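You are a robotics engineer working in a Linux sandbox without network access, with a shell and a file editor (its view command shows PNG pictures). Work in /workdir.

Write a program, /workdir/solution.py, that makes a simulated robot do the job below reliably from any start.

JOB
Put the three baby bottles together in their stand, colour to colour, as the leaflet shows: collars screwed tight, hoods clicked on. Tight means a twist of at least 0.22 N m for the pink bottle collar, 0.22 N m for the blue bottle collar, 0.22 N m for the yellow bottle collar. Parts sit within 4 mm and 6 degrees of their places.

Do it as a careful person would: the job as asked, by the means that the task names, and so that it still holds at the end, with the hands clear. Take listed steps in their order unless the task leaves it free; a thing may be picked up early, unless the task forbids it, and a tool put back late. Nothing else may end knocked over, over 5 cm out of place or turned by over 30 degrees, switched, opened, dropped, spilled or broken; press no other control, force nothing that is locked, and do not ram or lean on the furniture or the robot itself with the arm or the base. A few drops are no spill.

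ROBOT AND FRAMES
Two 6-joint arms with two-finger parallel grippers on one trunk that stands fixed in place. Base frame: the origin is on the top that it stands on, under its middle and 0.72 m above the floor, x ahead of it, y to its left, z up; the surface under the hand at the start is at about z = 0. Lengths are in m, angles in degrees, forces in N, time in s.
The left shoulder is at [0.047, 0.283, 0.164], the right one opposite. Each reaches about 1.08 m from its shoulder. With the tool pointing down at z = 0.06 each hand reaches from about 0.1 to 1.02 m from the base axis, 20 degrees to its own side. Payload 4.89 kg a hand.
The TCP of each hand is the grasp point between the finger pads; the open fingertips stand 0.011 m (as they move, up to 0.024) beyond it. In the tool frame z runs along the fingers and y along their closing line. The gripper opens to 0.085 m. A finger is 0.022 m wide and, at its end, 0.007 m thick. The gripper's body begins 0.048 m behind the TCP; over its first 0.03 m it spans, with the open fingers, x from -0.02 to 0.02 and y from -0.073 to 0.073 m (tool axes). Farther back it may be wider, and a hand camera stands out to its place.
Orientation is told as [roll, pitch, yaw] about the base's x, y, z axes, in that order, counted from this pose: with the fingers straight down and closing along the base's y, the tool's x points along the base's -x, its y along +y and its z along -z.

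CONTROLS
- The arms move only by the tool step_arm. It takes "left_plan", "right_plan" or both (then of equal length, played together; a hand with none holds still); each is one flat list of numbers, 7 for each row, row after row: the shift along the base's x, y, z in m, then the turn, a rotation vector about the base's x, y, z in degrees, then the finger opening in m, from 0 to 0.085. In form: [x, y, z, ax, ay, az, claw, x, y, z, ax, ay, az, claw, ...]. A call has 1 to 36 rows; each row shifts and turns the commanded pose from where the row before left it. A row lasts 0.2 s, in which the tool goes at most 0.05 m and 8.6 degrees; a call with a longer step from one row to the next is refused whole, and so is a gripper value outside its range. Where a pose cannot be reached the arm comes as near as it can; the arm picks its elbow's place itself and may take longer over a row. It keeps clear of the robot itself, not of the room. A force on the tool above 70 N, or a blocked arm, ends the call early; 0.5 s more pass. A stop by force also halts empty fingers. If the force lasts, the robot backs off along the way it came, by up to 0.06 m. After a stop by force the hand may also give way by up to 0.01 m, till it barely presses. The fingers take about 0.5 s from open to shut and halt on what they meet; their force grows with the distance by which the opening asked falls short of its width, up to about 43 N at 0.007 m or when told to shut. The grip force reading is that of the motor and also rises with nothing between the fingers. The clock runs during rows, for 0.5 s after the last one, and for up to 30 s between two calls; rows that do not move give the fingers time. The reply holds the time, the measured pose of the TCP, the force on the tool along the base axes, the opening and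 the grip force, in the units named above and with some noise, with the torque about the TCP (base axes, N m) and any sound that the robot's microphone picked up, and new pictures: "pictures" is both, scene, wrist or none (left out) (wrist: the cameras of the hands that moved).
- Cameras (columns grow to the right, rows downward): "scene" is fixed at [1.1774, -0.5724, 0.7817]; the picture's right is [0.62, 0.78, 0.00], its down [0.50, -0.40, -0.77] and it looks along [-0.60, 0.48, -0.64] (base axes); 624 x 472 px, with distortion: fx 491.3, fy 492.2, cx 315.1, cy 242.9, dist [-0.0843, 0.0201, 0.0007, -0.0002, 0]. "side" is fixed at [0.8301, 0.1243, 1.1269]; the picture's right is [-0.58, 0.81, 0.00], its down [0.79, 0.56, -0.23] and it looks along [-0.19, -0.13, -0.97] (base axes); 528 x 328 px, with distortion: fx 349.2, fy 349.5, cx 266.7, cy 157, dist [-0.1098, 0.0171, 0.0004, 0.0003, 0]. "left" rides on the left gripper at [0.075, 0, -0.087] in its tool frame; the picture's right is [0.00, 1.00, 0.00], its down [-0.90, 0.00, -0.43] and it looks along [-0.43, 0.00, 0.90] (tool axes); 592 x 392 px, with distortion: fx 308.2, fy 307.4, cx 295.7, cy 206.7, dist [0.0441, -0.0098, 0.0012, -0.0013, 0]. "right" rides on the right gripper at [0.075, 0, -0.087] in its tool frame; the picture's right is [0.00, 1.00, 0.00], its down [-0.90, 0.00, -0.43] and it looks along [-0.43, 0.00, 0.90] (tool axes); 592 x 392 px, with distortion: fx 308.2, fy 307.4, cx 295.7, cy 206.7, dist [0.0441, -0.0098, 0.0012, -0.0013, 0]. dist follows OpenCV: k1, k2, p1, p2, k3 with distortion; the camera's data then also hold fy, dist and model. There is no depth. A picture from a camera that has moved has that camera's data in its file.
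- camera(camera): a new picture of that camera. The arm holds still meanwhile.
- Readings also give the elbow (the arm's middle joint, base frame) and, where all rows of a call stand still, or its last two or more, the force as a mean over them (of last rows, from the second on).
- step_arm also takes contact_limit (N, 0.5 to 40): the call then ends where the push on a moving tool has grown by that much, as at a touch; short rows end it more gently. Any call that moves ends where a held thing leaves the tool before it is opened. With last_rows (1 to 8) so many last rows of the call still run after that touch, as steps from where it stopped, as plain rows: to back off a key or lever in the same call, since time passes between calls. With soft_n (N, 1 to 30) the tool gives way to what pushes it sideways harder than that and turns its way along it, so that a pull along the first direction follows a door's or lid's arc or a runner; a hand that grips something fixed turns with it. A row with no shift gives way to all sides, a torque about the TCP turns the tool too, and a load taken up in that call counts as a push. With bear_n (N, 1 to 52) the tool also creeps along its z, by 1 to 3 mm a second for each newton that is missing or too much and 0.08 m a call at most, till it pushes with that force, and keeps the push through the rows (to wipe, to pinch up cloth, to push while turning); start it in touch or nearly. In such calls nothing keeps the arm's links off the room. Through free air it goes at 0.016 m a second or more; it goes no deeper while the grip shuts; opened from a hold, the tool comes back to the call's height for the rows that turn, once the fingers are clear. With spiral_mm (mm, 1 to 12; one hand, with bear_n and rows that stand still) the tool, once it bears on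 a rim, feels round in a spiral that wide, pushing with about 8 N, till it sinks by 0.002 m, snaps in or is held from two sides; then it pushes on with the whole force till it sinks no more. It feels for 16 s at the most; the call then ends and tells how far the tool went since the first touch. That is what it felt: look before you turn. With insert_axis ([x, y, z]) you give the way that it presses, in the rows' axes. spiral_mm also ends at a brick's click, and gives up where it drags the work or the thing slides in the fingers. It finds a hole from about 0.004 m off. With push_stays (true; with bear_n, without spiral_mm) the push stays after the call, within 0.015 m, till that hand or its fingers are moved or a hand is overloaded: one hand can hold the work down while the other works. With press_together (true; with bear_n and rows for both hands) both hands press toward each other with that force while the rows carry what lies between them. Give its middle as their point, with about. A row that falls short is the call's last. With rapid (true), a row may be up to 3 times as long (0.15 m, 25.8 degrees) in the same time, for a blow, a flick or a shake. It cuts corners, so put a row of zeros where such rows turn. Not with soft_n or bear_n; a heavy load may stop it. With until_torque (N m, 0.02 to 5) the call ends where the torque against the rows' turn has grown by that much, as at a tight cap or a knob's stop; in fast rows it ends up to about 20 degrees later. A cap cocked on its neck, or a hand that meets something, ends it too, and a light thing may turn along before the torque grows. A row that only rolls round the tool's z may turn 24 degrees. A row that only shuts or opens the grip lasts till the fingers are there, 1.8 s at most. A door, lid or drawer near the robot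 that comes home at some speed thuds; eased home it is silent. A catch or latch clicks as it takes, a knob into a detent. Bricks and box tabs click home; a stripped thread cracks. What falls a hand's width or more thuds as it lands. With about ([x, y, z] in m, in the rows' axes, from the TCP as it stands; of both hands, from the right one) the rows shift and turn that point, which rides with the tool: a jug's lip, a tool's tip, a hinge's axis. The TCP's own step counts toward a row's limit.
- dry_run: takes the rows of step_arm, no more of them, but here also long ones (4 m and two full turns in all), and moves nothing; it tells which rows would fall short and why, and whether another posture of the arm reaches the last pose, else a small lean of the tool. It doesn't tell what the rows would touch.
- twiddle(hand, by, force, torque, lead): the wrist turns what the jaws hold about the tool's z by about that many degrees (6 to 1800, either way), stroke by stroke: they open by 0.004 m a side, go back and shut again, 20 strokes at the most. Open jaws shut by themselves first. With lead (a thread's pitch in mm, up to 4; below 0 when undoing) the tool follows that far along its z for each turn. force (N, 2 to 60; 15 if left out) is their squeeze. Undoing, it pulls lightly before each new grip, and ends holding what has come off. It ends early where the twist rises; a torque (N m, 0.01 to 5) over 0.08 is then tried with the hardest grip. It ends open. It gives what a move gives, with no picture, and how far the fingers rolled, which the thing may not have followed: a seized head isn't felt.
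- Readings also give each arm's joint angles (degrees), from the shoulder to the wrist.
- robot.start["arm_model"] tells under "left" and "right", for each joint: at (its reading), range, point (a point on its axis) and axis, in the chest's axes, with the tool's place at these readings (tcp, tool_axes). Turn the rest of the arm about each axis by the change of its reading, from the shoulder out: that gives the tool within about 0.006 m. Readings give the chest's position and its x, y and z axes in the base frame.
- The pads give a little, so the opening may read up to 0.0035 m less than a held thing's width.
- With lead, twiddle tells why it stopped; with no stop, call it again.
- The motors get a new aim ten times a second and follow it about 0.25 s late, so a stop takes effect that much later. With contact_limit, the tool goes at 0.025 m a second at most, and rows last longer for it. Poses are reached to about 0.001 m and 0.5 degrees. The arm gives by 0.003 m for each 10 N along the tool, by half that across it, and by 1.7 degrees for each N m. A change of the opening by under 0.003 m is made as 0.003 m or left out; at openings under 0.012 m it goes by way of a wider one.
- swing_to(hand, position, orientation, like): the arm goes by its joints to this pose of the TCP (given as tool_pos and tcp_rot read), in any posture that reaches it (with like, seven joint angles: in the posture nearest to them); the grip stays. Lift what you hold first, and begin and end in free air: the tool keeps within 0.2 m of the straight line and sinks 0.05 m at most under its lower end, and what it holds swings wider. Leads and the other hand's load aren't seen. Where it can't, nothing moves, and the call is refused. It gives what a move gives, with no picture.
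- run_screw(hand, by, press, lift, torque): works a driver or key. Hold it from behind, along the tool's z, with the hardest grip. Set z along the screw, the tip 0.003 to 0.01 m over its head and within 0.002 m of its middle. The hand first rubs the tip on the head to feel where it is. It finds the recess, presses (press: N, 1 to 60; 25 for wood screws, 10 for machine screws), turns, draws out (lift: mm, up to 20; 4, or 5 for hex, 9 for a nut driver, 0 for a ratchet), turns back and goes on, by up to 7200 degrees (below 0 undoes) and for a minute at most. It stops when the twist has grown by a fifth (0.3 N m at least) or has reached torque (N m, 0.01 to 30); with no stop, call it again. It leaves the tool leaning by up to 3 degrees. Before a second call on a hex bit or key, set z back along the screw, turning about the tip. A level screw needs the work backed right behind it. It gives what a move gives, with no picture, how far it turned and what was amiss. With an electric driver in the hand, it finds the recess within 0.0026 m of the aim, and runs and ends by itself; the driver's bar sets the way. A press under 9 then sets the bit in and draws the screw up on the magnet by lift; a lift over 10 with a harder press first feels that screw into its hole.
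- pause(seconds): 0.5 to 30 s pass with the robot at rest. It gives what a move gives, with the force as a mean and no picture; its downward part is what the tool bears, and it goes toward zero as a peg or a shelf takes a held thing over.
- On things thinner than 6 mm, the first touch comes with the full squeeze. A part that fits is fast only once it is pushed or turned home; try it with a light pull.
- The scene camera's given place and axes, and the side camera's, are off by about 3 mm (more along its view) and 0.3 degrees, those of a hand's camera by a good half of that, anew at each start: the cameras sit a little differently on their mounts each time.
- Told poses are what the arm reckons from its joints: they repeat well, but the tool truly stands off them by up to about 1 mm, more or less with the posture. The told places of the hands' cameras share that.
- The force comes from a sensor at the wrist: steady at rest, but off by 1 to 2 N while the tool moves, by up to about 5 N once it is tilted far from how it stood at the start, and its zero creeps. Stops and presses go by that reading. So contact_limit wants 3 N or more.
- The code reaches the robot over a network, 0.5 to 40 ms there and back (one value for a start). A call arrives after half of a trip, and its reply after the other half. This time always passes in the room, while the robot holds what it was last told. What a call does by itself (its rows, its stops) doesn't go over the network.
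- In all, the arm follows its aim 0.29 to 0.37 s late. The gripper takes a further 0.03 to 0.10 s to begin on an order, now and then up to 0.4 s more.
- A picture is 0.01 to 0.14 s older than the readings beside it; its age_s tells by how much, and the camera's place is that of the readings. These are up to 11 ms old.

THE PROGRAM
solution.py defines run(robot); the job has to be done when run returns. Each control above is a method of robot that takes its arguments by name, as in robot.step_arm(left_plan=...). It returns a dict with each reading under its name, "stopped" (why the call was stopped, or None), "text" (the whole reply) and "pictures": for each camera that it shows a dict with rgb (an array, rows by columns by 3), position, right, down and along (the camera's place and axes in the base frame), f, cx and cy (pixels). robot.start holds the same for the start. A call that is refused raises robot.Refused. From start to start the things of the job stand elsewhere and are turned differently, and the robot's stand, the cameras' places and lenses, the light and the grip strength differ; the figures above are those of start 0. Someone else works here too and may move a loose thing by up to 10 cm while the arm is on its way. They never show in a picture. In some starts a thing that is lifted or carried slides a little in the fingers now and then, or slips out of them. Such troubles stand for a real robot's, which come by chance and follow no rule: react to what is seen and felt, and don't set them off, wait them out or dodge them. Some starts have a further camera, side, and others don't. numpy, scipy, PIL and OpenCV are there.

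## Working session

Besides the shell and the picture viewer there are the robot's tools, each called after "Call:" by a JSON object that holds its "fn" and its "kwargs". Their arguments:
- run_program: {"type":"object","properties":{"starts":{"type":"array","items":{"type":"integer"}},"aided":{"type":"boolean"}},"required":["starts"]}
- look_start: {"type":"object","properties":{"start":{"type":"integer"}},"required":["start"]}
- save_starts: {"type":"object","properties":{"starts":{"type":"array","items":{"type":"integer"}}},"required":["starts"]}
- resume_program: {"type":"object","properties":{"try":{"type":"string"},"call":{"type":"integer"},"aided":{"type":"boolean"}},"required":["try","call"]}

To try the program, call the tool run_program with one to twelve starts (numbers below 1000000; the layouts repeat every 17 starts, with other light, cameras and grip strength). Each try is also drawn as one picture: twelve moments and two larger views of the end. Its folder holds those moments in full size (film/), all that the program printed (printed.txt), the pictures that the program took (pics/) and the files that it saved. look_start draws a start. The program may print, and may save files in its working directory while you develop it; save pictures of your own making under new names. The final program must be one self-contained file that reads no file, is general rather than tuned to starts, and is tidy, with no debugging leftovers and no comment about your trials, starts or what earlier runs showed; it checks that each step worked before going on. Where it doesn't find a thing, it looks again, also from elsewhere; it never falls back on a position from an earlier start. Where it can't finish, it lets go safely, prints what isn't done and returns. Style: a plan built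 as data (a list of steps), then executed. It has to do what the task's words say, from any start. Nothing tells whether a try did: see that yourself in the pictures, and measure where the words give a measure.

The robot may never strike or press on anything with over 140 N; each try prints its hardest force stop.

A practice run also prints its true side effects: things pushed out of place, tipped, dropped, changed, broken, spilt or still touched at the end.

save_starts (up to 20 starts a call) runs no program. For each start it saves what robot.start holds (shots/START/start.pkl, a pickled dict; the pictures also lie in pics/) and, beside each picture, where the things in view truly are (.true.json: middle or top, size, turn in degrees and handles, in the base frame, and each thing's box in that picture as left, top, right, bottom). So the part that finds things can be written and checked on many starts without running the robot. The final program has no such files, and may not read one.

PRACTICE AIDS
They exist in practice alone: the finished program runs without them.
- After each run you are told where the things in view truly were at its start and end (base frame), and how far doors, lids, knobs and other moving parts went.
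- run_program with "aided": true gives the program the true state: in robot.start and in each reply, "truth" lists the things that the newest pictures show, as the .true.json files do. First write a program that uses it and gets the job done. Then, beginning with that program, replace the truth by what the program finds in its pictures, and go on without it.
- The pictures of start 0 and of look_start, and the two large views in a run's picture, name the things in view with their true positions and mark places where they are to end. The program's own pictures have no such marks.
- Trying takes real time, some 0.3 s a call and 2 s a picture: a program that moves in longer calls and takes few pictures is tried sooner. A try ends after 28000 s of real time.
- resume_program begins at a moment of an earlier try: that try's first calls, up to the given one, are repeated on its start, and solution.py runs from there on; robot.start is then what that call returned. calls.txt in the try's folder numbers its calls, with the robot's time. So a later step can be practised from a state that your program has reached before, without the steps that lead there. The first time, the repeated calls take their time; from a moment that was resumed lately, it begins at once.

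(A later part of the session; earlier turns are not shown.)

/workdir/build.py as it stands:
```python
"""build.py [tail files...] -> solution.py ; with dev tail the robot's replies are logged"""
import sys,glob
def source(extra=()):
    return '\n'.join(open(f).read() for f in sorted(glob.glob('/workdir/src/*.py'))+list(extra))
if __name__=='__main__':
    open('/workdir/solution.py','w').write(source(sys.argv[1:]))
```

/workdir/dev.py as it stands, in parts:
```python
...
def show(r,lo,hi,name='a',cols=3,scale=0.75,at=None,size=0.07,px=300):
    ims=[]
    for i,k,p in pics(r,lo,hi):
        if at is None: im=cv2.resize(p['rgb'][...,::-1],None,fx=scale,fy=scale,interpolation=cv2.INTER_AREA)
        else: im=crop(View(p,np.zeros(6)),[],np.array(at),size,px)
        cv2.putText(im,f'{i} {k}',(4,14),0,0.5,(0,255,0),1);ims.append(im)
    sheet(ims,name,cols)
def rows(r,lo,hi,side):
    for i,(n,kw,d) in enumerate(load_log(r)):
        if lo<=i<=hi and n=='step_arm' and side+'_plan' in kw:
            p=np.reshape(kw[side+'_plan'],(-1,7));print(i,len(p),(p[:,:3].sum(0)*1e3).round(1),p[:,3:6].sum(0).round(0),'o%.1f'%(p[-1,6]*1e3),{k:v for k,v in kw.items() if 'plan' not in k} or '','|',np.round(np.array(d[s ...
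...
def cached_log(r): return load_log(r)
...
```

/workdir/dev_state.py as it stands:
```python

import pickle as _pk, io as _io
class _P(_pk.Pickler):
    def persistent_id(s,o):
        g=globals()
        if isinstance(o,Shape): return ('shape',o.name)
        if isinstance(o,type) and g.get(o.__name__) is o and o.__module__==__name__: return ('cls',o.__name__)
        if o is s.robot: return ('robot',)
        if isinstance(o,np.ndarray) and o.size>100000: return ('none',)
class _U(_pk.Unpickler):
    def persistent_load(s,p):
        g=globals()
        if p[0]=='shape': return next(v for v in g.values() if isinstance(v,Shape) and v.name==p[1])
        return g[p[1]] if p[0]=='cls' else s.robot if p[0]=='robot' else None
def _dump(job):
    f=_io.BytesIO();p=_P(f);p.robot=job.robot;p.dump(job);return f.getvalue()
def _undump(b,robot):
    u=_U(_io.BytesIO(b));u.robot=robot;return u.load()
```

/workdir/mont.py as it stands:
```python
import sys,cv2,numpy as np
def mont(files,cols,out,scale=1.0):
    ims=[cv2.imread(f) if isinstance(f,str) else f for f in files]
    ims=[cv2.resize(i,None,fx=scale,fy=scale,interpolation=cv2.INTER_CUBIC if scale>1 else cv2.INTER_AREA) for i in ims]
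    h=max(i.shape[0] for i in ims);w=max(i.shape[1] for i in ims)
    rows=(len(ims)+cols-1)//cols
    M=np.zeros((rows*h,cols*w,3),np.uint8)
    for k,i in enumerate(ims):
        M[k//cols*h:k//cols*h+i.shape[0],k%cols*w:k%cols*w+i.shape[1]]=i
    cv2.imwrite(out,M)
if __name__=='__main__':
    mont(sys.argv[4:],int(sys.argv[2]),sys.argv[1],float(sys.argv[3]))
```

Call:
{"fn": "run_program", "kwargs": {"starts": [105,106,108,109,114,113,115,102,104,107,117,118], "aided": true}}

```text
start 105: the program ran to its end; ended at 1295 s after 633 calls; force stops 1, the hardest at 70 N; side effects: none; picture: runs/033_start105/film.png
truly, at the start (base frame, m): bottle stand middle [0.471, -0.028, 0.011], turned -65.0 degrees; pink feeding bottle middle [0.403, -0.226, 0.059], turned 87.0 degrees; vent tube middle [0.538, -0.426, 0.015], turned -26.0 degrees; bottle teat middle [0.602, -0.378, 0.027], turned 119.0 degrees; blue feeding bottle middle [0.39, -0.494, 0.025], turned 176.0 degrees; vent tube middle [0.597, -0.192, 0.04], turned 88.0 degrees; bottle teat middle [0.556, -0.264, 0.027], turned 80.0 degrees; yellow feeding bottle middle [0.399, -0.31, 0.059], turned 87.0 degrees; vent tube middle [0.484, -0.256, 0.021], turned -130.0 degrees; bottle teat middle [0.466, -0.344, 0.027], turned -112.0 degrees; pink bottle collar middle [0.53, 0.254, 0.02], turned 98.0 degrees; pink bottle hood middle [0.518, 0.153, 0.031], turned 8.0 degrees; blue bottle collar middle [0.551, 0.395, 0.017], turned -39.0 degrees; blue bottle hood middle [0.433, 0.309, 0.031], turned -55.0 degrees; yellow bottle collar middle [0.369, 0.207, 0.02], turned 10.0 degrees; yellow bottle hood middle [0.381, 0.402, 0.026], turned -100.0 degrees
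truly, at the end (base frame, m): bottle stand middle [0.472, -0.028, 0.011], turned -65.0 degrees; pink feeding bottle middle [0.443, 0.051, 0.054], turned -156.0 degrees; vent tube middle [0.513, -0.104, 0.078], turned 112.0 degrees; bottle teat middle [0.512, -0.104, 0.122], turned -38.0 degrees; blue feeding bottle middle [0.478, -0.025, 0.054], turned 178.0 degrees; vent tube middle [0.443, 0.051, 0.078], turned -174.0 degrees; bottle teat middle [0.478, -0.025, 0.122], turned -62.0 degrees; yellow feeding bottle middle [0.512, -0.104, 0.054], turned -82.0 degrees; vent tube middle [0.477, -0.026, 0.078], turned -11.0 degrees; bottle teat middle [0.443, 0.05, 0.122], turned 29.0 degrees; pink bottle collar middle [0.443, 0.051, 0.102], turned 30.0 degrees; pink bottle hood middle [0.443, 0.051, 0.125], turned -3.0 degrees; blue bottle collar middle [0.478, -0.025, 0.102], turned -171.0 degrees; blue bottle hood middle [0.478, -0.025, 0.125], turned -85.0 degrees; yellow bottle collar middle [0.512, -0.104, 0.102], turned -74.0 degrees; yellow bottle hood middle [0.512, -0.104, 0.125], turned -75.0 degrees
put vent (yellow): the fingers did not shut on the vent as they should
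pink collar: 0.42 N m
blue collar: 0.39 N m
yellow collar: 0.42 N m
put hood (blue): the blue hood does not sit right
put hood (yellow): the yellow hood has been moved
all three bottles are assembled

start 106: the program ran to its end; ended at 1313 s after 653 calls; force stops 0; side effects: none; picture: runs/033_start106/film.png
truly, at the start (base frame, m): bottle stand middle [0.424, -0.119, 0.011], turned 71.0 degrees; pink feeding bottle middle [0.302, -0.378, 0.024], turned 91.0 degrees; vent tube middle [0.662, -0.317, 0.04], turned 10.0 degrees; bottle teat middle [0.509, -0.539, 0.022], turned -169.0 degrees; blue feeding bottle middle [0.421, -0.594, 0.024], turned -175.0 degrees; vent tube middle [0.442, -0.341, 0.021], turned 148.0 degrees; bottle teat middle [0.487, -0.473, 0.027], turned -165.0 degrees; yellow feeding bottle middle [0.581, -0.505, 0.059], turned 64.0 degrees; vent tube middle [0.658, -0.465, 0.04], turned 75.0 degrees; bottle teat middle [0.552, -0.383, 0.027], turned 15.0 degrees; pink bottle collar middle [0.542, 0.181, 0.02], turned 115.0 degrees; pink bottle hood middle [0.656, 0.157, 0.027], turned 116.0 degrees; blue bottle collar middle [0.587, 0.288, 0.02], turned -19.0 degrees; blue bottle hood middle [0.406, 0.211, 0.031], turned -58.0 degrees; yellow bottle collar middle [0.481, 0.085, 0.02], turned 112.0 degrees; yellow bottle hood middle [0.495, 0.286, 0.031], turned -112.0 degrees
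truly, at the end (base frame, m): bottle stand middle [0.424, -0.12, 0.011], turned 71.0 degrees; pink feeding bottle middle [0.391, -0.197, 0.054], turned 60.0 degrees; vent tube middle [0.419, -0.117, 0.078], turned -72.0 degrees; bottle teat middle [0.447, -0.038, 0.122], turned 161.0 degrees; blue feeding bottle middle [0.42, -0.117, 0.054], turned -40.0 degrees; vent tube middle [0.447, -0.038, 0.078], turned 40.0 degrees; bottle teat middle [0.419, -0.118, 0.122], turned 146.0 degrees; yellow feeding bottle middle [0.447, -0.037, 0.054], turned -41.0 degrees; vent tube middle [0.392, -0.196, 0.078], turned -70.0 degrees; bottle teat middle [0.392, -0.197, 0.122], turned -124.0 degrees; pink bottle collar middle [0.391, -0.197, 0.102], turned 6.0 degrees; pink bottle hood middle [0.391, -0.197, 0.125], turned 84.0 degrees; blue bottle collar middle [0.42, -0.117, 0.102], turned -145.0 degrees; blue bottle hood middle [0.42, -0.117, 0.125], turned -68.0 degrees; yellow bottle collar middle [0.447, -0.037, 0.102], turned 73.0 degrees; yellow bottle hood middle [0.447, -0.037, 0.125], turned -153.0 degrees
put bottle (pink): the pink bottle has been moved
pink collar: 0.42 N m
blue collar: 0.41 N m
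yellow collar: 0.42 N m
put hood (pink): the pink hood has been moved
all three bottles are assembled

start 108: the program ran to its end; ended at 1103 s after 533 calls; force stops 0; side effects: none; picture: runs/033_start108/film.png
truly, at the start (base frame, m): bottle stand middle [0.44, 0.005, 0.011], turned 75.0 degrees; pink feeding bottle middle [0.435, -0.195, 0.059], turned -4.0 degrees; vent tube middle [0.544, -0.398, 0.021], turned -147.0 degrees; bottle teat middle [0.651, -0.29, 0.022], turned 74.0 degrees; blue feeding bottle middle [0.404, -0.491, 0.025], turned -2.0 degrees; vent tube middle [0.532, -0.313, 0.021], turned -30.0 degrees; bottle teat middle [0.632, -0.424, 0.027], turned -47.0 degrees; yellow feeding bottle middle [0.431, -0.3, 0.059], turned -57.0 degrees; vent tube middle [0.654, -0.37, 0.015], turned -40.0 degrees; bottle teat middle [0.656, -0.2, 0.022], turned -48.0 degrees; pink bottle collar middle [0.522, 0.371, 0.02], turned -73.0 degrees; pink bottle hood middle [0.481, 0.191, 0.031], turned -90.0 degrees; blue bottle collar middle [0.61, 0.399, 0.02], turned 65.0 degrees; blue bottle hood middle [0.4, 0.368, 0.031], turned -173.0 degrees; yellow bottle collar middle [0.552, 0.205, 0.02], turned -7.0 degrees; yellow bottle hood middle [0.508, 0.292, 0.031], turned 122.0 degrees
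truly, at the end (base frame, m): bottle stand middle [0.439, 0.006, 0.011], turned 75.0 degrees; pink feeding bottle middle [0.413, -0.075, 0.054], turned -172.0 degrees; vent tube middle [0.434, 0.008, 0.078], turned 28.0 degrees; bottle teat middle [0.434, 0.008, 0.122], turned -56.0 degrees; blue feeding bottle middle [0.434, 0.008, 0.054], turned 70.0 degrees; vent tube middle [0.413, -0.075, 0.078], turned 9.0 degrees; bottle teat middle [0.413, -0.075, 0.122], turned -171.0 degrees; yellow feeding bottle middle [0.457, 0.089, 0.054], turned 173.0 degrees; vent tube middle [0.457, 0.089, 0.078], turned -161.0 degrees; bottle teat middle [0.456, 0.089, 0.122], turned 174.0 degrees; pink bottle collar middle [0.413, -0.075, 0.102], turned -113.0 degrees; pink bottle hood middle [0.413, -0.075, 0.125], turned -120.0 degrees; blue bottle collar middle [0.434, 0.008, 0.102], turned 114.0 degrees; blue bottle hood middle [0.434, 0.008, 0.125], turned -162.0 degrees; yellow bottle collar middle [0.457, 0.089, 0.102], turned -85.0 degrees; yellow bottle hood middle [0.457, 0.089, 0.125], turned 82.0 degrees
pink collar: 0.40 N m
blue collar: 0.44 N m
yellow collar: 0.48 N m
all three bottles are assembled

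start 109: the program ran to its end; ended at 1193 s after 587 calls; force stops 0; side effects: none; picture: runs/033_start109/film.png
truly, at the start (base frame, m): bottle stand middle [0.443, 0.026, 0.011], turned 98.0 degrees; pink feeding bottle middle [0.32, -0.212, 0.025], turned 88.0 degrees; vent tube middle [0.581, -0.438, 0.04], turned -23.0 degrees; bottle teat middle [0.659, -0.187, 0.022], turned 173.0 degrees; blue feeding bottle middle [0.443, -0.4, 0.059], turned 159.0 degrees; vent tube middle [0.663, -0.255, 0.04], turned 9.0 degrees; bottle teat middle [0.657, -0.343, 0.023], turned 55.0 degrees; yellow feeding bottle middle [0.413, -0.305, 0.059], turned 89.0 degrees; vent tube middle [0.488, -0.182, 0.016], turned -67.0 degrees; bottle teat middle [0.552, -0.283, 0.027], turned -120.0 degrees; pink bottle collar middle [0.619, 0.316, 0.02], turned 14.0 degrees; pink bottle hood middle [0.531, 0.229, 0.031], turned -53.0 degrees; blue bottle collar middle [0.581, 0.378, 0.02], turned 98.0 degrees; blue bottle hood middle [0.491, 0.314, 0.031], turned -180.0 degrees; yellow bottle collar middle [0.647, 0.227, 0.02], turned -169.0 degrees; yellow bottle hood middle [0.42, 0.303, 0.031], turned -157.0 degrees
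truly, at the end (base frame, m): bottle stand middle [0.445, 0.026, 0.011], turned 98.0 degrees; pink feeding bottle middle [0.452, -0.059, 0.054], turned -94.0 degrees; vent tube middle [0.427, 0.11, 0.078], turned -161.0 degrees; bottle teat middle [0.427, 0.11, 0.122], turned 43.0 degrees; blue feeding bottle middle [0.439, 0.025, 0.054], turned 78.0 degrees; vent tube middle [0.453, -0.058, 0.078], turned 111.0 degrees; bottle teat middle [0.453, -0.059, 0.122], turned -88.0 degrees; yellow feeding bottle middle [0.426, 0.109, 0.054], turned -38.0 degrees; vent tube middle [0.439, 0.025, 0.078], turned 23.0 degrees; bottle teat middle [0.439, 0.025, 0.122], turned 118.0 degrees; pink bottle collar middle [0.452, -0.059, 0.102], turned -86.0 degrees; pink bottle hood middle [0.452, -0.059, 0.125], turned -113.0 degrees; blue bottle collar middle [0.439, 0.025, 0.102], turned 109.0 degrees; blue bottle hood middle [0.439, 0.025, 0.125], turned 154.0 degrees; yellow bottle collar middle [0.426, 0.109, 0.102], turned -174.0 degrees; yellow bottle hood middle [0.426, 0.109, 0.125], turned 174.0 degrees
pink collar: 0.36 N m
put collar (blue): the fingers did not shut on the blue collar as they should
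yellow collar: 0.39 N m
blue collar: 0.37 N m
all three bottles are assembled

start 114: the program ran to its end; ended at 1936 s after 861 calls; force stops 0; side effects: none; picture: runs/033_start114/film.png
truly, at the start (base frame, m): bottle stand middle [0.473, -0.02, 0.011], turned 90.0 degrees; pink feeding bottle middle [0.396, -0.116, 0.025], turned 179.0 degrees; vent tube middle [0.452, -0.169, 0.011], turned -46.0 degrees; bottle teat middle [0.578, -0.352, 0.027], turned -126.0 degrees; blue feeding bottle middle [0.436, -0.422, 0.059], turned 14.0 degrees; vent tube middle [0.563, -0.174, 0.04], turned -178.0 degrees; bottle teat middle [0.665, -0.349, 0.021], turned 159.0 degrees; yellow feeding bottle middle [0.387, -0.308, 0.059], turned 117.0 degrees; vent tube middle [0.536, -0.231, 0.021], turned -45.0 degrees; bottle teat middle [0.518, -0.442, 0.021], turned -75.0 degrees; pink bottle collar middle [0.625, 0.334, 0.02], turned 176.0 degrees; pink bottle hood middle [0.509, 0.157, 0.031], turned -176.0 degrees; blue bottle collar middle [0.535, 0.406, 0.015], turned -4.0 degrees; blue bottle hood middle [0.468, 0.244, 0.031], turned -17.0 degrees; yellow bottle collar middle [0.39, 0.203, 0.02], turned 19.0 degrees; yellow bottle hood middle [0.394, 0.294, 0.031], turned -104.0 degrees
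truly, at the end (base frame, m): bottle stand middle [0.474, -0.02, 0.011], turned 90.0 degrees; pink feeding bottle middle [0.469, -0.105, 0.054], turned -36.0 degrees; vent tube middle [0.467, -0.02, 0.078], turned -43.0 degrees; bottle teat middle [0.469, -0.105, 0.122], turned 81.0 degrees; blue feeding bottle middle [0.468, -0.02, 0.054], turned -149.0 degrees; vent tube middle [0.469, -0.105, 0.078], turned 15.0 degrees; bottle teat middle [0.468, -0.02, 0.122], turned -12.0 degrees; yellow feeding bottle middle [0.348, 0.045, 0.025], turned 18.0 degrees; vent tube middle [0.341, 0.069, 0.024], turned 17.0 degrees; bottle teat middle [0.327, 0.11, 0.024], turned 19.0 degrees; pink bottle collar middle [0.469, -0.105, 0.102], turned 0.0 degrees; pink bottle hood middle [0.469, -0.105, 0.125], turned -126.0 degrees; blue bottle collar middle [0.468, -0.02, 0.102], turned -64.0 degrees; blue bottle hood middle [0.468, -0.02, 0.125], turned 133.0 degrees; yellow bottle collar middle [0.333, 0.091, 0.024], turned -159.0 degrees; yellow bottle hood middle [0.394, 0.294, 0.031], turned -104.0 degrees
put vent (blue): the right hand was stopped: stopped in row 5 (right hand): the held thing left the tool; the commanded pose is now the measured one
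put vent (blue): there is no room for the hands
put vent (blue): there is no room for the hands
put vent (blue): there is no room for the hands
put collar (pink): the left arm did not arrive: stopped in row 14 (left hand): the held thing left the tool; the commanded pose is now the measured one
blue collar: 0.36 N m
tighten closed bottle (yellow): the left arm did not arrive: stopped in row 4 (left hand): the held thing left the tool; the commanded pose is now the measured one
pink collar: 0.49 N m
tighten closed bottle (yellow): no yellow closed bottle is to be seen
tighten closed bottle (yellow): the part is not where it was
tighten closed bottle (yellow): no yellow closed bottle is to be seen
tighten closed bottle (yellow): no yellow closed bottle is to be seen
tighten closed bottle (yellow): no yellow closed bottle is to be seen
not done: tighten closed bottle (yellow), put hood (yellow), press hood (yellow)

start 113: the program ran to its end; ended at 1185 s after 551 calls; force stops 0; side effects: none; picture: runs/033_start113/film.png
truly, at the start (base frame, m): bottle stand middle [0.377, 0.061, 0.011], turned 140.0 degrees; pink feeding bottle middle [0.269, -0.011, 0.059], turned -68.0 degrees; vent tube middle [0.177, -0.162, 0.05], turned 47.0 degrees; bottle teat middle [0.217, -0.21, 0.027], turned 178.0 degrees; blue feeding bottle middle [0.082, -0.094, 0.059], turned -135.0 degrees; vent tube middle [0.233, -0.102, 0.05], turned 47.0 degrees; bottle teat middle [0.3, -0.128, 0.027], turned -161.0 degrees; yellow feeding bottle middle [0.144, -0.008, 0.059], turned -142.0 degrees; vent tube middle [0.265, -0.173, 0.021], turned 49.0 degrees; bottle teat middle [0.212, 0.061, 0.027], turned 14.0 degrees; pink bottle collar middle [0.702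, 0.238, 0.02], turned 45.0 degrees; pink bottle hood middle [0.571, 0.42, 0.028], turned 170.0 degrees; blue bottle collar middle [0.736, 0.349, 0.02], turned -113.0 degrees; blue bottle hood middle [0.614, 0.294, 0.031], turned -149.0 degrees; yellow bottle collar middle [0.671, 0.128, 0.02], turned -37.0 degrees; yellow bottle hood middle [0.668, 0.388, 0.031], turned 45.0 degrees
truly, at the end (base frame, m): bottle stand middle [0.378, 0.062, 0.011], turned 140.0 degrees; pink feeding bottle middle [0.439, 0.004, 0.054], turned 136.0 degrees; vent tube middle [0.439, 0.004, 0.078], turned 179.0 degrees; bottle teat middle [0.439, 0.004, 0.122], turned -59.0 degrees; blue feeding bottle middle [0.374, 0.058, 0.054], turned 63.0 degrees; vent tube middle [0.373, 0.057, 0.078], turned -104.0 degrees; bottle teat middle [0.374, 0.057, 0.122], turned 31.0 degrees; yellow feeding bottle middle [0.31, 0.113, 0.054], turned 70.0 degrees; vent tube middle [0.31, 0.113, 0.078], turned 70.0 degrees; bottle teat middle [0.31, 0.113, 0.122], turned -103.0 degrees; pink bottle collar middle [0.439, 0.004, 0.102], turned 4.0 degrees; pink bottle hood middle [0.439, 0.004, 0.125], turned -91.0 degrees; blue bottle collar middle [0.374, 0.058, 0.102], turned -131.0 degrees; blue bottle hood middle [0.374, 0.058, 0.125], turned -79.0 degrees; yellow bottle collar middle [0.31, 0.113, 0.102], turned 109.0 degrees; yellow bottle hood middle [0.31, 0.113, 0.125], turned 164.0 degrees
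pink collar: 0.53 N m
blue collar: 0.42 N m
yellow collar: 0.63 N m
all three bottles are assembled

start 115: the program ran to its end; ended at 1150 s after 535 calls; force stops 0; side effects: none; picture: runs/033_start115/film.png
truly, at the start (base frame, m): bottle stand middle [0.391, 0.076, 0.011], turned 45.0 degrees; pink feeding bottle middle [0.344, -0.143, 0.059], turned -107.0 degrees; vent tube middle [0.213, -0.195, 0.021], turned -17.0 degrees; bottle teat middle [0.172, -0.27, 0.022], turned 100.0 degrees; blue feeding bottle middle [0.1, -0.097, 0.059], turned 124.0 degrees; vent tube middle [0.126, -0.221, 0.04], turned -146.0 degrees; bottle teat middle [0.261, -0.271, 0.027], turned -48.0 degrees; yellow feeding bottle middle [0.203, 0.009, 0.059], turned 86.0 degrees; vent tube middle [0.198, -0.131, 0.021], turned 141.0 degrees; bottle teat middle [0.337, -0.238, 0.022], turned 51.0 degrees; pink bottle collar middle [0.689, 0.155, 0.02], turned 92.0 degrees; pink bottle hood middle [0.62, 0.11, 0.031], turned 61.0 degrees; blue bottle collar middle [0.745, 0.27, 0.02], turned -153.0 degrees; blue bottle hood middle [0.612, 0.226, 0.031], turned 126.0 degrees; yellow bottle collar middle [0.464, 0.298, 0.02], turned -162.0 degrees; yellow bottle hood middle [0.688, 0.343, 0.031], turned 104.0 degrees
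truly, at the end (base frame, m): bottle stand middle [0.392, 0.076, 0.011], turned 45.0 degrees; pink feeding bottle middle [0.328, 0.02, 0.054], turned 87.0 degrees; vent tube middle [0.448, 0.141, 0.078], turned 80.0 degrees; bottle teat middle [0.388, 0.081, 0.122], turned -165.0 degrees; blue feeding bottle middle [0.388, 0.081, 0.054], turned -61.0 degrees; vent tube middle [0.328, 0.02, 0.078], turned -19.0 degrees; bottle teat middle [0.328, 0.021, 0.122], turned 168.0 degrees; yellow feeding bottle middle [0.447, 0.141, 0.054], turned -98.0 degrees; vent tube middle [0.388, 0.081, 0.078], turned 0.0 degrees; bottle teat middle [0.448, 0.141, 0.122], turned -85.0 degrees; pink bottle collar middle [0.328, 0.02, 0.102], turned 43.0 degrees; pink bottle hood middle [0.328, 0.02, 0.125], turned 60.0 degrees; blue bottle collar middle [0.388, 0.081, 0.102], turned 107.0 degrees; blue bottle hood middle [0.388, 0.081, 0.125], turned 91.0 degrees; yellow bottle collar middle [0.447, 0.141, 0.102], turned 139.0 degrees; yellow bottle hood middle [0.447, 0.141, 0.125], turned 29.0 degrees
pink collar: 0.37 N m
blue collar: 0.40 N m
yellow collar: 0.39 N m
put hood (yellow): the fingers met something on their way to the yellow hood
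all three bottles are assembled

start 102: the program ran to its end; ended at 1253 s after 607 calls; force stops 0; side effects: none; picture: runs/033_start102/film.png
truly, at the start (base frame, m): bottle stand middle [0.473, 0.02, 0.011], turned 161.0 degrees; pink feeding bottle middle [0.473, -0.199, 0.059], turned -100.0 degrees; vent tube middle [0.661, -0.378, 0.04], turned 15.0 degrees; bottle teat middle [0.594, -0.436, 0.023], turned 162.0 degrees; blue feeding bottle middle [0.436, -0.5, 0.024], turned -178.0 degrees; vent tube middle [0.57, -0.228, 0.021], turned 71.0 degrees; bottle teat middle [0.565, -0.306, 0.027], turned 126.0 degrees; yellow feeding bottle middle [0.413, -0.305, 0.059], turned 90.0 degrees; vent tube middle [0.496, -0.272, 0.021], turned 77.0 degrees; bottle teat middle [0.64, -0.231, 0.027], turned 108.0 degrees; pink bottle collar middle [0.529, 0.252, 0.02], turned 41.0 degrees; pink bottle hood middle [0.36, 0.375, 0.027], turned 87.0 degrees; blue bottle collar middle [0.529, 0.336, 0.02], turned -175.0 degrees; blue bottle hood middle [0.449, 0.282, 0.031], turned 180.0 degrees; yellow bottle collar middle [0.662, 0.277, 0.016], turned 39.0 degrees; yellow bottle hood middle [0.513, 0.409, 0.026], turned 167.0 degrees
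truly, at the end (base frame, m): bottle stand middle [0.473, 0.02, 0.011], turned 161.0 degrees; pink feeding bottle middle [0.551, -0.013, 0.054], turned 101.0 degrees; vent tube middle [0.552, -0.013, 0.078], turned -116.0 degrees; bottle teat middle [0.39, 0.043, 0.122], turned 78.0 degrees; blue feeding bottle middle [0.471, 0.015, 0.054], turned -49.0 degrees; vent tube middle [0.471, 0.015, 0.078], turned -44.0 degrees; bottle teat middle [0.471, 0.015, 0.122], turned -27.0 degrees; yellow feeding bottle middle [0.39, 0.043, 0.054], turned -73.0 degrees; vent tube middle [0.391, 0.043, 0.078], turned 127.0 degrees; bottle teat middle [0.552, -0.013, 0.122], turned -49.0 degrees; pink bottle collar middle [0.551, -0.013, 0.102], turned -81.0 degrees; pink bottle hood middle [0.551, -0.013, 0.125], turned -31.0 degrees; blue bottle collar middle [0.471, 0.015, 0.102], turned 116.0 degrees; blue bottle hood middle [0.471, 0.015, 0.125], turned 160.0 degrees; yellow bottle collar middle [0.39, 0.043, 0.102], turned -50.0 degrees; yellow bottle hood middle [0.39, 0.043, 0.125], turned 66.0 degrees
put bottle (yellow): the yellow bottle has been moved
pink collar: 0.37 N m
blue collar: 0.46 N m
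yellow collar: 0.54 N m
all three bottles are assembled

start 104: the program ran to its end; ended at 1212 s after 603 calls; force stops 0; side effects: none; picture: runs/033_start104/film.png
truly, at the start (base frame, m): bottle stand middle [0.471, 0.027, 0.011], turned 161.0 degrees; pink feeding bottle middle [0.449, -0.221, 0.059], turned -103.0 degrees; vent tube middle [0.536, -0.429, 0.04], turned -14.0 degrees; bottle teat middle [0.604, -0.439, 0.021], turned 120.0 degrees; blue feeding bottle middle [0.429, -0.397, 0.059], turned -124.0 degrees; vent tube middle [0.614, -0.293, 0.021], turned -141.0 degrees; bottle teat middle [0.448, -0.311, 0.027], turned 107.0 degrees; yellow feeding bottle middle [0.366, -0.236, 0.059], turned 32.0 degrees; vent tube middle [0.649, -0.357, 0.04], turned -156.0 degrees; bottle teat middle [0.619, -0.2, 0.027], turned -52.0 degrees; pink bottle collar middle [0.637, 0.267, 0.02], turned 33.0 degrees; pink bottle hood middle [0.505, 0.15, 0.031], turned 4.0 degrees; blue bottle collar middle [0.539, 0.38, 0.02], turned -33.0 degrees; blue bottle hood middle [0.517, 0.282, 0.031], turned -91.0 degrees; yellow bottle collar middle [0.65, 0.377, 0.016], turned -96.0 degrees; yellow bottle hood middle [0.433, 0.393, 0.027], turned 75.0 degrees
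truly, at the end (base frame, m): bottle stand middle [0.472, 0.027, 0.011], turned 161.0 degrees; pink feeding bottle middle [0.551, -0.006, 0.054], turned 99.0 degrees; vent tube middle [0.551, -0.006, 0.078], turned -142.0 degrees; bottle teat middle [0.471, 0.021, 0.122], turned -67.0 degrees; blue feeding bottle middle [0.471, 0.021, 0.054], turned 2.0 degrees; vent tube middle [0.39, 0.048, 0.078], turned 9.0 degrees; bottle teat middle [0.39, 0.048, 0.122], turned -22.0 degrees; yellow feeding bottle middle [0.39, 0.048, 0.054], turned -114.0 degrees; vent tube middle [0.471, 0.021, 0.078], turned -31.0 degrees; bottle teat middle [0.551, -0.006, 0.122], turned 151.0 degrees; pink bottle collar middle [0.551, -0.006, 0.102], turned 3.0 degrees; pink bottle hood middle [0.551, -0.006, 0.125], turned -25.0 degrees; blue bottle collar middle [0.471, 0.021, 0.102], turned 148.0 degrees; blue bottle hood middle [0.471, 0.021, 0.125], turned -131.0 degrees; yellow bottle collar middle [0.39, 0.048, 0.102], turned -118.0 degrees; yellow bottle hood middle [0.39, 0.048, 0.125], turned 65.0 degrees
put teat (pink): the fingers did not shut on the teat as they should
put teat (blue): the part is not where it was
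pink collar: 0.52 N m
blue collar: 0.39 N m
yellow collar: 0.38 N m
all three bottles are assembled

start 107: the program ran to its end; ended at 1120 s after 561 calls; force stops 0; side effects: none; picture: runs/033_start107/film.png
truly, at the start (base frame, m): bottle stand middle [0.439, -0.03, 0.011], turned 82.0 degrees; pink feeding bottle middle [0.369, -0.215, 0.059], turned 133.0 degrees; vent tube middle [0.377, -0.385, 0.021], turned -17.0 degrees; bottle teat middle [0.584, -0.396, 0.027], turned 92.0 degrees; blue feeding bottle middle [0.566, -0.33, 0.059], turned 175.0 degrees; vent tube middle [0.491, -0.318, 0.05], turned 92.0 degrees; bottle teat middle [0.646, -0.384, 0.021], turned -151.0 degrees; yellow feeding bottle middle [0.391, -0.322, 0.059], turned 92.0 degrees; vent tube middle [0.513, -0.243, 0.021], turned -31.0 degrees; bottle teat middle [0.635, -0.184, 0.021], turned -84.0 degrees; pink bottle collar middle [0.503, 0.401, 0.015], turned 52.0 degrees; pink bottle hood middle [0.351, 0.244, 0.027], turned -82.0 degrees; blue bottle collar middle [0.588, 0.374, 0.02], turned 49.0 degrees; blue bottle hood middle [0.47, 0.252, 0.031], turned -36.0 degrees; yellow bottle collar middle [0.609, 0.224, 0.02], turned 65.0 degrees; yellow bottle hood middle [0.415, 0.36, 0.031], turned -179.0 degrees
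truly, at the end (base frame, m): bottle stand middle [0.439, -0.03, 0.011], turned 82.0 degrees; pink feeding bottle middle [0.422, -0.113, 0.054], turned -36.0 degrees; vent tube middle [0.445, 0.053, 0.078], turned -158.0 degrees; bottle teat middle [0.421, -0.114, 0.122], turned -41.0 degrees; blue feeding bottle middle [0.433, -0.03, 0.054], turned 13.0 degrees; bottle teat middle [0.433, -0.03, 0.122], turned 97.0 degrees; yellow feeding bottle middle [0.445, 0.054, 0.054], turned -42.0 degrees; vent tube middle [0.434, -0.03, 0.078], turned 9.0 degrees; bottle teat middle [0.444, 0.054, 0.122], turned 155.0 degrees; pink bottle collar middle [0.422, -0.113, 0.102], turned -70.0 degrees; pink bottle hood middle [0.422, -0.113, 0.125], turned -43.0 degrees; blue bottle collar middle [0.433, -0.03, 0.102], turned -40.0 degrees; blue bottle hood middle [0.433, -0.03, 0.125], turned -77.0 degrees; yellow bottle collar middle [0.445, 0.054, 0.102], turned -76.0 degrees; yellow bottle hood middle [0.445, 0.054, 0.125], turned 132.0 degrees
put vent (yellow): the vent does not sit right
put collar (pink): the pink collar has been moved
blue collar: 0.38 N m
yellow collar: 0.43 N m
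pink collar: 0.37 N m
all three bottles are assembled

start 117: the program ran to its end; ended at 1117 s after 532 calls; force stops 0; side effects: none; picture: runs/033_start117/film.png
truly, at the start (base frame, m): bottle stand middle [0.471, -0.075, 0.011], turned -170.0 degrees; pink feeding bottle middle [0.422, -0.214, 0.059], turned 156.0 degrees; vent tube middle [0.537, -0.444, 0.016], turned 137.0 degrees; bottle teat middle [0.629, -0.175, 0.022], turned 98.0 degrees; blue feeding bottle middle [0.471, -0.439, 0.059], turned -84.0 degrees; vent tube middle [0.496, -0.344, 0.021], turned -104.0 degrees; bottle teat middle [0.61, -0.343, 0.027], turned 126.0 degrees; yellow feeding bottle middle [0.641, -0.427, 0.059], turned 49.0 degrees; vent tube middle [0.518, -0.226, 0.021], turned -112.0 degrees; bottle teat middle [0.603, -0.261, 0.027], turned 75.0 degrees; pink bottle collar middle [0.584, 0.262, 0.02], turned 94.0 degrees; pink bottle hood middle [0.364, 0.24, 0.028], turned -59.0 degrees; blue bottle collar middle [0.636, 0.401, 0.015], turned 126.0 degrees; blue bottle hood middle [0.504, 0.244, 0.031], turned 30.0 degrees; yellow bottle collar middle [0.618, 0.197, 0.02], turned -4.0 degrees; yellow bottle hood middle [0.419, 0.345, 0.031], turned -21.0 degrees
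truly, at the end (base frame, m): bottle stand middle [0.472, -0.075, 0.011], turned -170.0 degrees; pink feeding bottle middle [0.558, -0.065, 0.054], turned 2.0 degrees; vent tube middle [0.389, -0.095, 0.078], turned 58.0 degrees; bottle teat middle [0.39, -0.095, 0.122], turned -66.0 degrees; blue feeding bottle middle [0.474, -0.08, 0.054], turned 98.0 degrees; vent tube middle [0.474, -0.079, 0.078], turned -45.0 degrees; bottle teat middle [0.474, -0.079, 0.122], turned -79.0 degrees; yellow feeding bottle middle [0.389, -0.095, 0.054], turned -66.0 degrees; vent tube middle [0.558, -0.065, 0.078], turned 51.0 degrees; bottle teat middle [0.558, -0.065, 0.122], turned -72.0 degrees; pink bottle collar middle [0.558, -0.065, 0.102], turned -6.0 degrees; pink bottle hood middle [0.558, -0.065, 0.125], turned -8.0 degrees; blue bottle collar middle [0.474, -0.08, 0.102], turned -130.0 degrees; blue bottle hood middle [0.474, -0.08, 0.125], turned 10.0 degrees; yellow bottle collar middle [0.389, -0.095, 0.102], turned -124.0 degrees; yellow bottle hood middle [0.389, -0.095, 0.125], turned -65.0 degrees
pink collar: 0.40 N m
blue collar: 0.45 N m
yellow collar: 0.38 N m
all three bottles are assembled

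start 118: the program ran to its end; ended at 1249 s after 616 calls; force stops 0; side effects: none; picture: runs/033_start118/film.png
truly, at the start (base frame, m): bottle stand middle [0.428, 0.078, 0.011], turned 84.0 degrees; pink feeding bottle middle [0.528, -0.116, 0.059], turned 56.0 degrees; vent tube middle [0.37, -0.241, 0.016], turned 163.0 degrees; bottle teat middle [0.65, -0.316, 0.027], turned 49.0 degrees; blue feeding bottle middle [0.392, -0.131, 0.059], turned 0.0 degrees; vent tube middle [0.45, -0.114, 0.016], turned 18.0 degrees; bottle teat middle [0.562, -0.281, 0.027], turned -95.0 degrees; yellow feeding bottle middle [0.439, -0.223, 0.059], turned 107.0 degrees; vent tube middle [0.656, -0.25, 0.017], turned -78.0 degrees; bottle teat middle [0.633, -0.132, 0.027], turned -77.0 degrees; pink bottle collar middle [0.426, 0.463, 0.02], turned -70.0 degrees; pink bottle hood middle [0.62, 0.237, 0.031], turned 75.0 degrees; blue bottle collar middle [0.613, 0.4, 0.02], turned 164.0 degrees; blue bottle hood middle [0.411, 0.36, 0.031], turned 0.0 degrees; yellow bottle collar middle [0.663, 0.305, 0.016], turned -84.0 degrees; yellow bottle hood middle [0.513, 0.351, 0.031], turned -106.0 degrees
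truly, at the end (base frame, m): bottle stand middle [0.429, 0.079, 0.011], turned 84.0 degrees; pink feeding bottle middle [0.415, -0.004, 0.054], turned -118.0 degrees; vent tube middle [0.432, 0.162, 0.078], turned -7.0 degrees; bottle teat middle [0.432, 0.162, 0.122], turned -75.0 degrees; blue feeding bottle middle [0.424, 0.08, 0.054], turned 174.0 degrees; vent tube middle [0.416, -0.004, 0.078], turned -17.0 degrees; bottle teat middle [0.423, 0.081, 0.122], turned 127.0 degrees; yellow feeding bottle middle [0.432, 0.163, 0.054], turned -37.0 degrees; vent tube middle [0.424, 0.08, 0.078], turned 127.0 degrees; bottle teat middle [0.416, -0.004, 0.122], turned 156.0 degrees; pink bottle collar middle [0.415, -0.004, 0.102], turned -147.0 degrees; pink bottle hood middle [0.415, -0.004, 0.125], turned 45.0 degrees; blue bottle collar middle [0.424, 0.08, 0.102], turned 102.0 degrees; blue bottle hood middle [0.424, 0.08, 0.125], turned -41.0 degrees; yellow bottle collar middle [0.432, 0.163, 0.102], turned 131.0 degrees; yellow bottle hood middle [0.432, 0.163, 0.125], turned -115.0 degrees
put vent (pink): the vent does not sit right
put vent (blue): the left hand was stopped: stopped in row 6 (left hand): the held thing left the tool; the commanded pose is now the measured one
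put vent (yellow): the right hand was stopped: stopped in row 4 (right hand): the held thing left the tool; the commanded pose is now the measured one
put collar (pink): the pink collar does not sit right
blue collar: 0.37 N m
yellow collar: 0.49 N m
pink collar: 0.38 N m
all three bottles are assembled
```

```bash
cd /workdir && cp -r src src_033 && awk '/> tighten closed bottle yellow/{f=1} f' runs/033_start114/trace.txt | grep -v '^      fit' | cut -c1-330 | head -70
```

```text
[521] > tighten closed bottle yellow
[521] > put closed bottle yellow
[521] > grasp yellow closed bottle
    = ('left', 0.049, 'slant', 0, 'h90 cost0.0', 'yellow closed bottle [468.8, 66.9, 5.0] t0.1 s0.66')
[527] > meet left
[528] !! meet the left arm did not arrive: stopped in row 4 (left hand): the held thing left the tool; the commanded pose is now the measured one
[528] !! tighten the left arm did not arrive: stopped in row 4 (left hand): the held thing left the tool; the commanded pose is now the measured one
[528] > recover closed bottle yellow
[528] > let_go
[533] > check_stack yellow closed bottle
    = ([], [])
[539] > survey
    = leaflet [305.6, -8.0, 5.1] t58.3 s0.67; stand [474.6, -20.8, 0.0] t0.2 s0.80; board [509.0, -306.2, -0.4] t0.1 s0.68; board [509.4, 266.1, -0.2] t0.1 s0.56; post [516.0, -306.0, 10.0] t0.0 s1.17; post [516.0, -222.0, 10.0] t0.0 s1.13; post [512.0, -386.0, 10.0] t0.0 s0.95; pink bottle [467.6, -105.9, 5.1] t0.1 s0.77; vent 
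[552] > put collar pink
[552] > inspect pink collar right
    = pink collar [542.1, -15.8, 1.2] t1.2 s0.88
[557] > grasp pink collar
    = ('right', 0.049, 'slant', 15, 'h2 cost1.6', 'pink collar [542.5, -16.1, 1.5] t0.0 s0.90')
[564] > align right pink
[568] > lower right pink collar
    = True 0.1
[574] > screw collar pink
[595] > tighten closed bottle pink
[595] > put closed bottle pink
[596] > grasp pink closed bottle
    = ('left', 0.049, 'slant', 0, 'h90 cost0.0', 'pink closed bottle [469.5, -105.1, 5.0] t0.1 s0.77')
[601] > grasp pink closed bottle
    = ('right', 0.0483, 'slant', 70, 'h38 cost2.4', 'pink closed bottle [470.0, -105.9, 5.0] t0.1 s0.77')
[606] > twist left
    = 0.49
[617] > tighten closed bottle yellow
[617] > put closed bottle yellow
[617] > survey
    = leaflet [305.6, -8.0, 5.1] t58.3 s0.67; stand [474.6, -20.6, 0.0] t0.2 s0.65; board [509.0, -306.2, -0.4] t0.1 s0.68; board [509.4, 266.1, -0.2] t0.1 s0.56; post [516.0, -306.0, 10.0] t0.0 s1.17; post [516.0, -222.0, 10.0] t0.0 s1.13; post [512.0, -386.0, 10.0] t0.0 s0.95; blue closed bottle [468.6, -20.1, 5.0] t0.0 s0.54;
[631] !! put no yellow closed bottle is to be seen
[631] !! tighten no yellow closed bottle is to be seen
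[631] > recover closed bottle yellow
[631] > let_go
[634] > check_stack yellow closed bottle
    = ([], [])
[640] > survey
    = leaflet [305.6, -8.0, 5.1] t58.3 s0.67; stand [474.6, -20.9, 0.0] t0.2 s0.78; board [509.0, -306.2, -0.4] t0.1 s0.68; board [509.4, 266.1, -0.2] t0.1 s0.56; post [516.0, -306.0, 10.0] t0.0 s1.17; post [516.0, -222.0, 10.0] t0.0 s1.13; post [512.0, -386.0, 10.0] t0.0 s0.95; blue closed bottle [468.5, -20.5, 5.0] t0.0 s0.54;
[653] > tighten closed bottle yellow
[653] > put closed bottle yellow
[653] > survey
    = leaflet [305.6, -8.0, 5.1] t58.3 s0.67; stand [474.6, -20.9, 0.0] t0.2 s0.78; board [509.0, -306.2, -0.4] t0.1 s0.68; board [509.4, 266.1, -0.2] t0.1 s0.56; post [516.0, -306.0, 10.0] t0.0 s1.17; post [516.0, -222.0, 10.0] t0.0 s1.13; post [512.0, -386.0, 10.0] t0.0 s0.95; blue closed bottle [468.5, -20.5, 5.0] t0.0 s0.54;
[667] > inspect yellow closed bottle left
[671] !! inspect the part is not where it was
[671] !! put the part is not where it was
[671] !! tighten the part is not where it was
[671] > recover closed bottle yellow
[671] > let_go
[674] > check_stack yellow closed bottle
    = ([], [])
[680] > survey
    = leaflet [305.6, -8.0, 5.1] t58.3 s0.67; stand [474.7, -20.9, 0.0] t0.2 s0.78; board [509.0, -306.2, -0.4] t0.1 s0.68; board [509.4, 266.1, -0.2] t0.1 s0.56; post [516.0, -306.0, 10.0] t0.0 s1.17; post [516.0, -222.0, 10.0] t0.0 s1.13; post [512.0, -386.0, 10.0] t0.0 s0.95; blue closed bottle [468.6, -20.5, 5.0] t0.1 s0.54;
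[693] > tighten closed bottle yellow
[693] > put closed bottle yellow
[693] > survey
    = leaflet [305.6, -8.0, 5.1] t58.3 s0.67; stand [474.7, -20.9, 0.0] t0.2 s0.78; board [509.0, -306.2, -0.4] t0.1 s0.68; board [509.4, 266.1, -0.2] t0.1 s0.56; post [516.0, -306.0, 10.0] t0.0 s1.17; post [516.0, -222.0, 10.0] t0.0 s1.13; post [512.0, -386.0, 10.0] t0.0 s0.95; blue closed bottle [468.6, -20.5, 5.0] t0.1 s0.54;
[707] !! put no yellow closed bottle is to be seen
[707] !! tighten no yellow closed bottle is to be seen
[707] > recover closed bottle yellow
[707] > let_go
[710] > check_stack yellow closed bottle
    = ([], [])
[716] > survey
    = leaflet [305.6, -8.0, 5.1] t58.3 s0.67; stand [474.7, -20.8, 0.0] t0.2 s0.79; board [509.0, -306.2, -0.4] t0.1 s0.68; board [509.4, 266.1, -0.2] t0.1 s0.56; post [516.0, -306.0, 10.0] t0.0 s1.17; post [516.0, -222.0, 10.0] t0.0 s1.13; post [512.0, -386.0, 10.0] t0.0 s0.95; blue closed bottle [468.7, -20.4, 5.0] t0.1 s0.54;
[729] > tighten closed bottle yellow
[729] > put closed bottle yellow
```

```bash
cd /workdir && python3 -c "
from dev import *
r='033_start107'
L=cached_log(r)
for c in (len(L)-1,len(L)-10,len(L)-60,400,300,250):
    print(c,[ (np.round(np.array(t['centre'])*1e3).tolist(),t['tilt']) for t in L[c][2].get('truth',[]) if 'vent' in t['name']])
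r='033_start105'
for i,c in enumerate(cached_log(r)):
    if c[2].get('stopped') and 'changed by as much' not in c[2]['stopped'] and 'torque' not in c[2]['stopped']: print(i,c[2]['stopped'][:200])
"; grep -n '!! put\|!! press\|!! screw\|!! tighten' runs/033_*/trace.txt | cut -c1-170
```

```text
561 [([445.0, 53.0, 78.0], 0), ([421.0, -114.0, 78.0], 0), ([434.0, -30.0, 78.0], 0)]
552 [([444.0, 54.0, 78.0], 0), ([421.0, -113.0, 78.0], 0), ([434.0, -30.0, 78.0], 0)]
502 [([444.0, 54.0, 78.0], 0), ([421.0, -114.0, 78.0], 0), ([433.0, -30.0, 78.0], 0)]
400 [([445.0, 54.0, 79.0], 0), ([420.0, -114.0, 79.0], 0), ([433.0, -30.0, 78.0], 0)]
300 [([445.0, 54.0, 79.0], 0), ([420.0, -114.0, 79.0], 0), ([433.0, -28.0, 78.0], 0)]
250 [([445.0, 54.0, 79.0], 0), ([420.0, -114.0, 79.0], 0), ([434.0, -29.0, 79.0], 0)]
88 stopped in row 8 (left hand): it sank and bears again, or is held from two sides; the commanded pose is now the measured one
166 stopped in row 1 (right hand): the force on the tool passed its limit at 70 N (the readings are from after the stop); the commanded pose is now the measured one
541 stopped in row 4 (left hand): the held thing left the tool; the commanded pose is now the measured one
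runs/033_start102/trace.txt:59:[89] !! put the yellow bottle has been moved
runs/033_start104/trace.txt:158:[174] !! put the fingers did not shut on the teat as they should
runs/033_start104/trace.txt:177:[197] !! put the part is not where it was
runs/033_start105/trace.txt:146:[166] !! put the fingers did not shut on the vent as they should
runs/033_start105/trace.txt:484:[561] !! put the blue hood does not sit right
runs/033_start105/trace.txt:500:[577] !! put the yellow hood has been moved
runs/033_start106/trace.txt:26:[57] !! put the pink bottle has been moved
runs/033_start106/trace.txt:418:[547] !! put the pink hood has been moved
runs/033_start107/trace.txt:148:[162] !! put the vent does not sit right
runs/033_start107/trace.txt:237:[244] !! put the pink collar has been moved
runs/033_start109/trace.txt:286:[332] !! put the fingers did not shut on the blue collar as they should
runs/033_start114/trace.txt:110:[133] !! put the right hand was stopped: stopped in row 5 (right hand): the held thing left the tool; the commanded pose is now the measur
runs/033_start114/trace.txt:158:[200] !! put there is no room for the hands
runs/033_start114/trace.txt:180:[229] !! put there is no room for the hands
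runs/033_start114/trace.txt:202:[258] !! put there is no room for the hands
runs/033_start114/trace.txt:327:[375] !! put the left arm did not arrive: stopped in row 14 (left hand): the held thing left the tool; the commanded pose is now the measu
runs/033_start114/trace.txt:442:[528] !! tighten the left arm did not arrive: stopped in row 4 (left hand): the held thing left the tool; the commanded pose is now the me
runs/033_start114/trace.txt:498:[631] !! put no yellow closed bottle is to be seen
runs/033_start114/trace.txt:499:[631] !! tighten no yellow closed bottle is to be seen
runs/033_start114/trace.txt:517:[671] !! put the part is not where it was
runs/033_start114/trace.txt:518:[671] !! tighten the part is not where it was
runs/033_start114/trace.txt:534:[707] !! put no yellow closed bottle is to be seen
runs/033_start114/trace.txt:535:[707] !! tighten no yellow closed bottle is to be seen
runs/033_start114/trace.txt:551:[743] !! put no yellow closed bottle is to be seen
runs/033_start114/trace.txt:552:[743] !! tighten no yellow closed bottle is to be seen
runs/033_start114/trace.txt:568:[780] !! put no yellow closed bottle is to be seen
runs/033_start114/trace.txt:569:[780] !! tighten no yellow closed bottle is to be seen
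runs/033_start115/trace.txt:402:[490] !! put the fingers met something on their way to the yellow hood
runs/033_start118/trace.txt:100:[124] !! put the vent does not sit right
runs/033_start118/trace.txt:120:[144] !! put the left hand was stopped: stopped in row 6 (left hand): the held thing left the tool; the commanded pose is now the measured
runs/033_start118/trace.txt:146:[184] !! put the right hand was stopped: stopped in row 4 (right hand): the held thing left the tool; the commanded pose is now the measur
runs/033_start118/trace.txt:307:[343] !! put the pink collar does not sit right
```

```bash
cd /workdir && python3 -c "
from dev import *
r='033_start114'
show(r,533,551,cols=4,scale=0.7)
rows(r,521,530,'left')
for c in (526,527,528,529,533):
    print(c,[ (t['name'][:14],np.round(np.array(t['centre'])*1e3).tolist(),t['tilt']) for t in cached_log(r)[c][2].get('truth',[]) if 'yellow' in t['name']])
"
```

```text
522 10 [ 49.4 -86.6 -37.3] [38. 37. 23.] o66.5  | [468.7  66.2 176.6] F [ 1.7  0.6 -0.4] T [-0.12  0.28 -0.02] w66.3 0.1  
524 2 [ -0.2   0.6 -18.4] [ 0. -0.  0.] o66.5  | [468.2  67.2 158.3] F [ 1.8  0.3 -0.3] T [-0.06  0.29 -0.03] w66.3 0.1  
525 11 [  0.4  -0.3 -42.1] [-0.  0.  0.] o66.5 {'contact_limit': 6} | [468.5  67.3 115.6] F [1.9 0.5 0.2] T [-0.11  0.31  0.  ] w66.3 0.0  
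526 2 [0. 0. 0.] [0. 0. 0.] o0.0  | [468.4  66.7 116.5] F [ 2.1 -1.4  2.2] T [-0.18  0.19 -0.02] w49.0 45.5  
527 5 [ 0.  0. 60.] [0. 0. 0.] o0.0  | [468.1  67.1 176.8] F [ 1.9  0.6 -1.5] T [-0.13  0.31 -0.02] w49.0 45.7  
528 16 [  26.2 -100.4  188.9] [  -2.    1. -123.] o0.0  | [484.6  41.1 218.2] F [ 1.3  0.5 -0.5] T [-0.1   0.22 -0.02] w0.0 36.8 stopped in row 4 (left hand): the held thing left the tool;  
530 2 [0. 0. 0.] [0. 0. 0.] o0.0  | [484.5  41.2 218. ] F [ 1.3  0.6 -0.7] T [-0.12  0.21 -0.02] w0.0 36.7  
526 [('yellow feeding', [468.0, 66.0, 54.0], 0), ('yellow bottle ', [468.0, 67.0, 102.0], 0), ('yellow bottle ', [394.0, 294.0, 31.0], 0)]
527 [('yellow feeding', [468.0, 67.0, 114.0], 0), ('yellow bottle ', [468.0, 67.0, 162.0], 0), ('yellow bottle ', [394.0, 294.0, 31.0], 0)]
528 [('yellow feeding', [397.0, 78.0, 33.0], 100), ('yellow bottle ', [376.0, 121.0, 24.0], 100), ('yellow bottle ', [394.0, 294.0, 31.0], 0)]
529 [('yellow feeding', [350.0, 46.0, 25.0], 90), ('yellow bottle ', [335.0, 92.0, 25.0], 90), ('yellow bottle ', [394.0, 294.0, 31.0], 0)]
533 [('yellow feeding', [348.0, 45.0, 25.0], 91), ('yellow bottle ', [333.0, 91.0, 24.0], 91), ('yellow bottle ', [394.0, 294.0, 31.0], 0)]
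```

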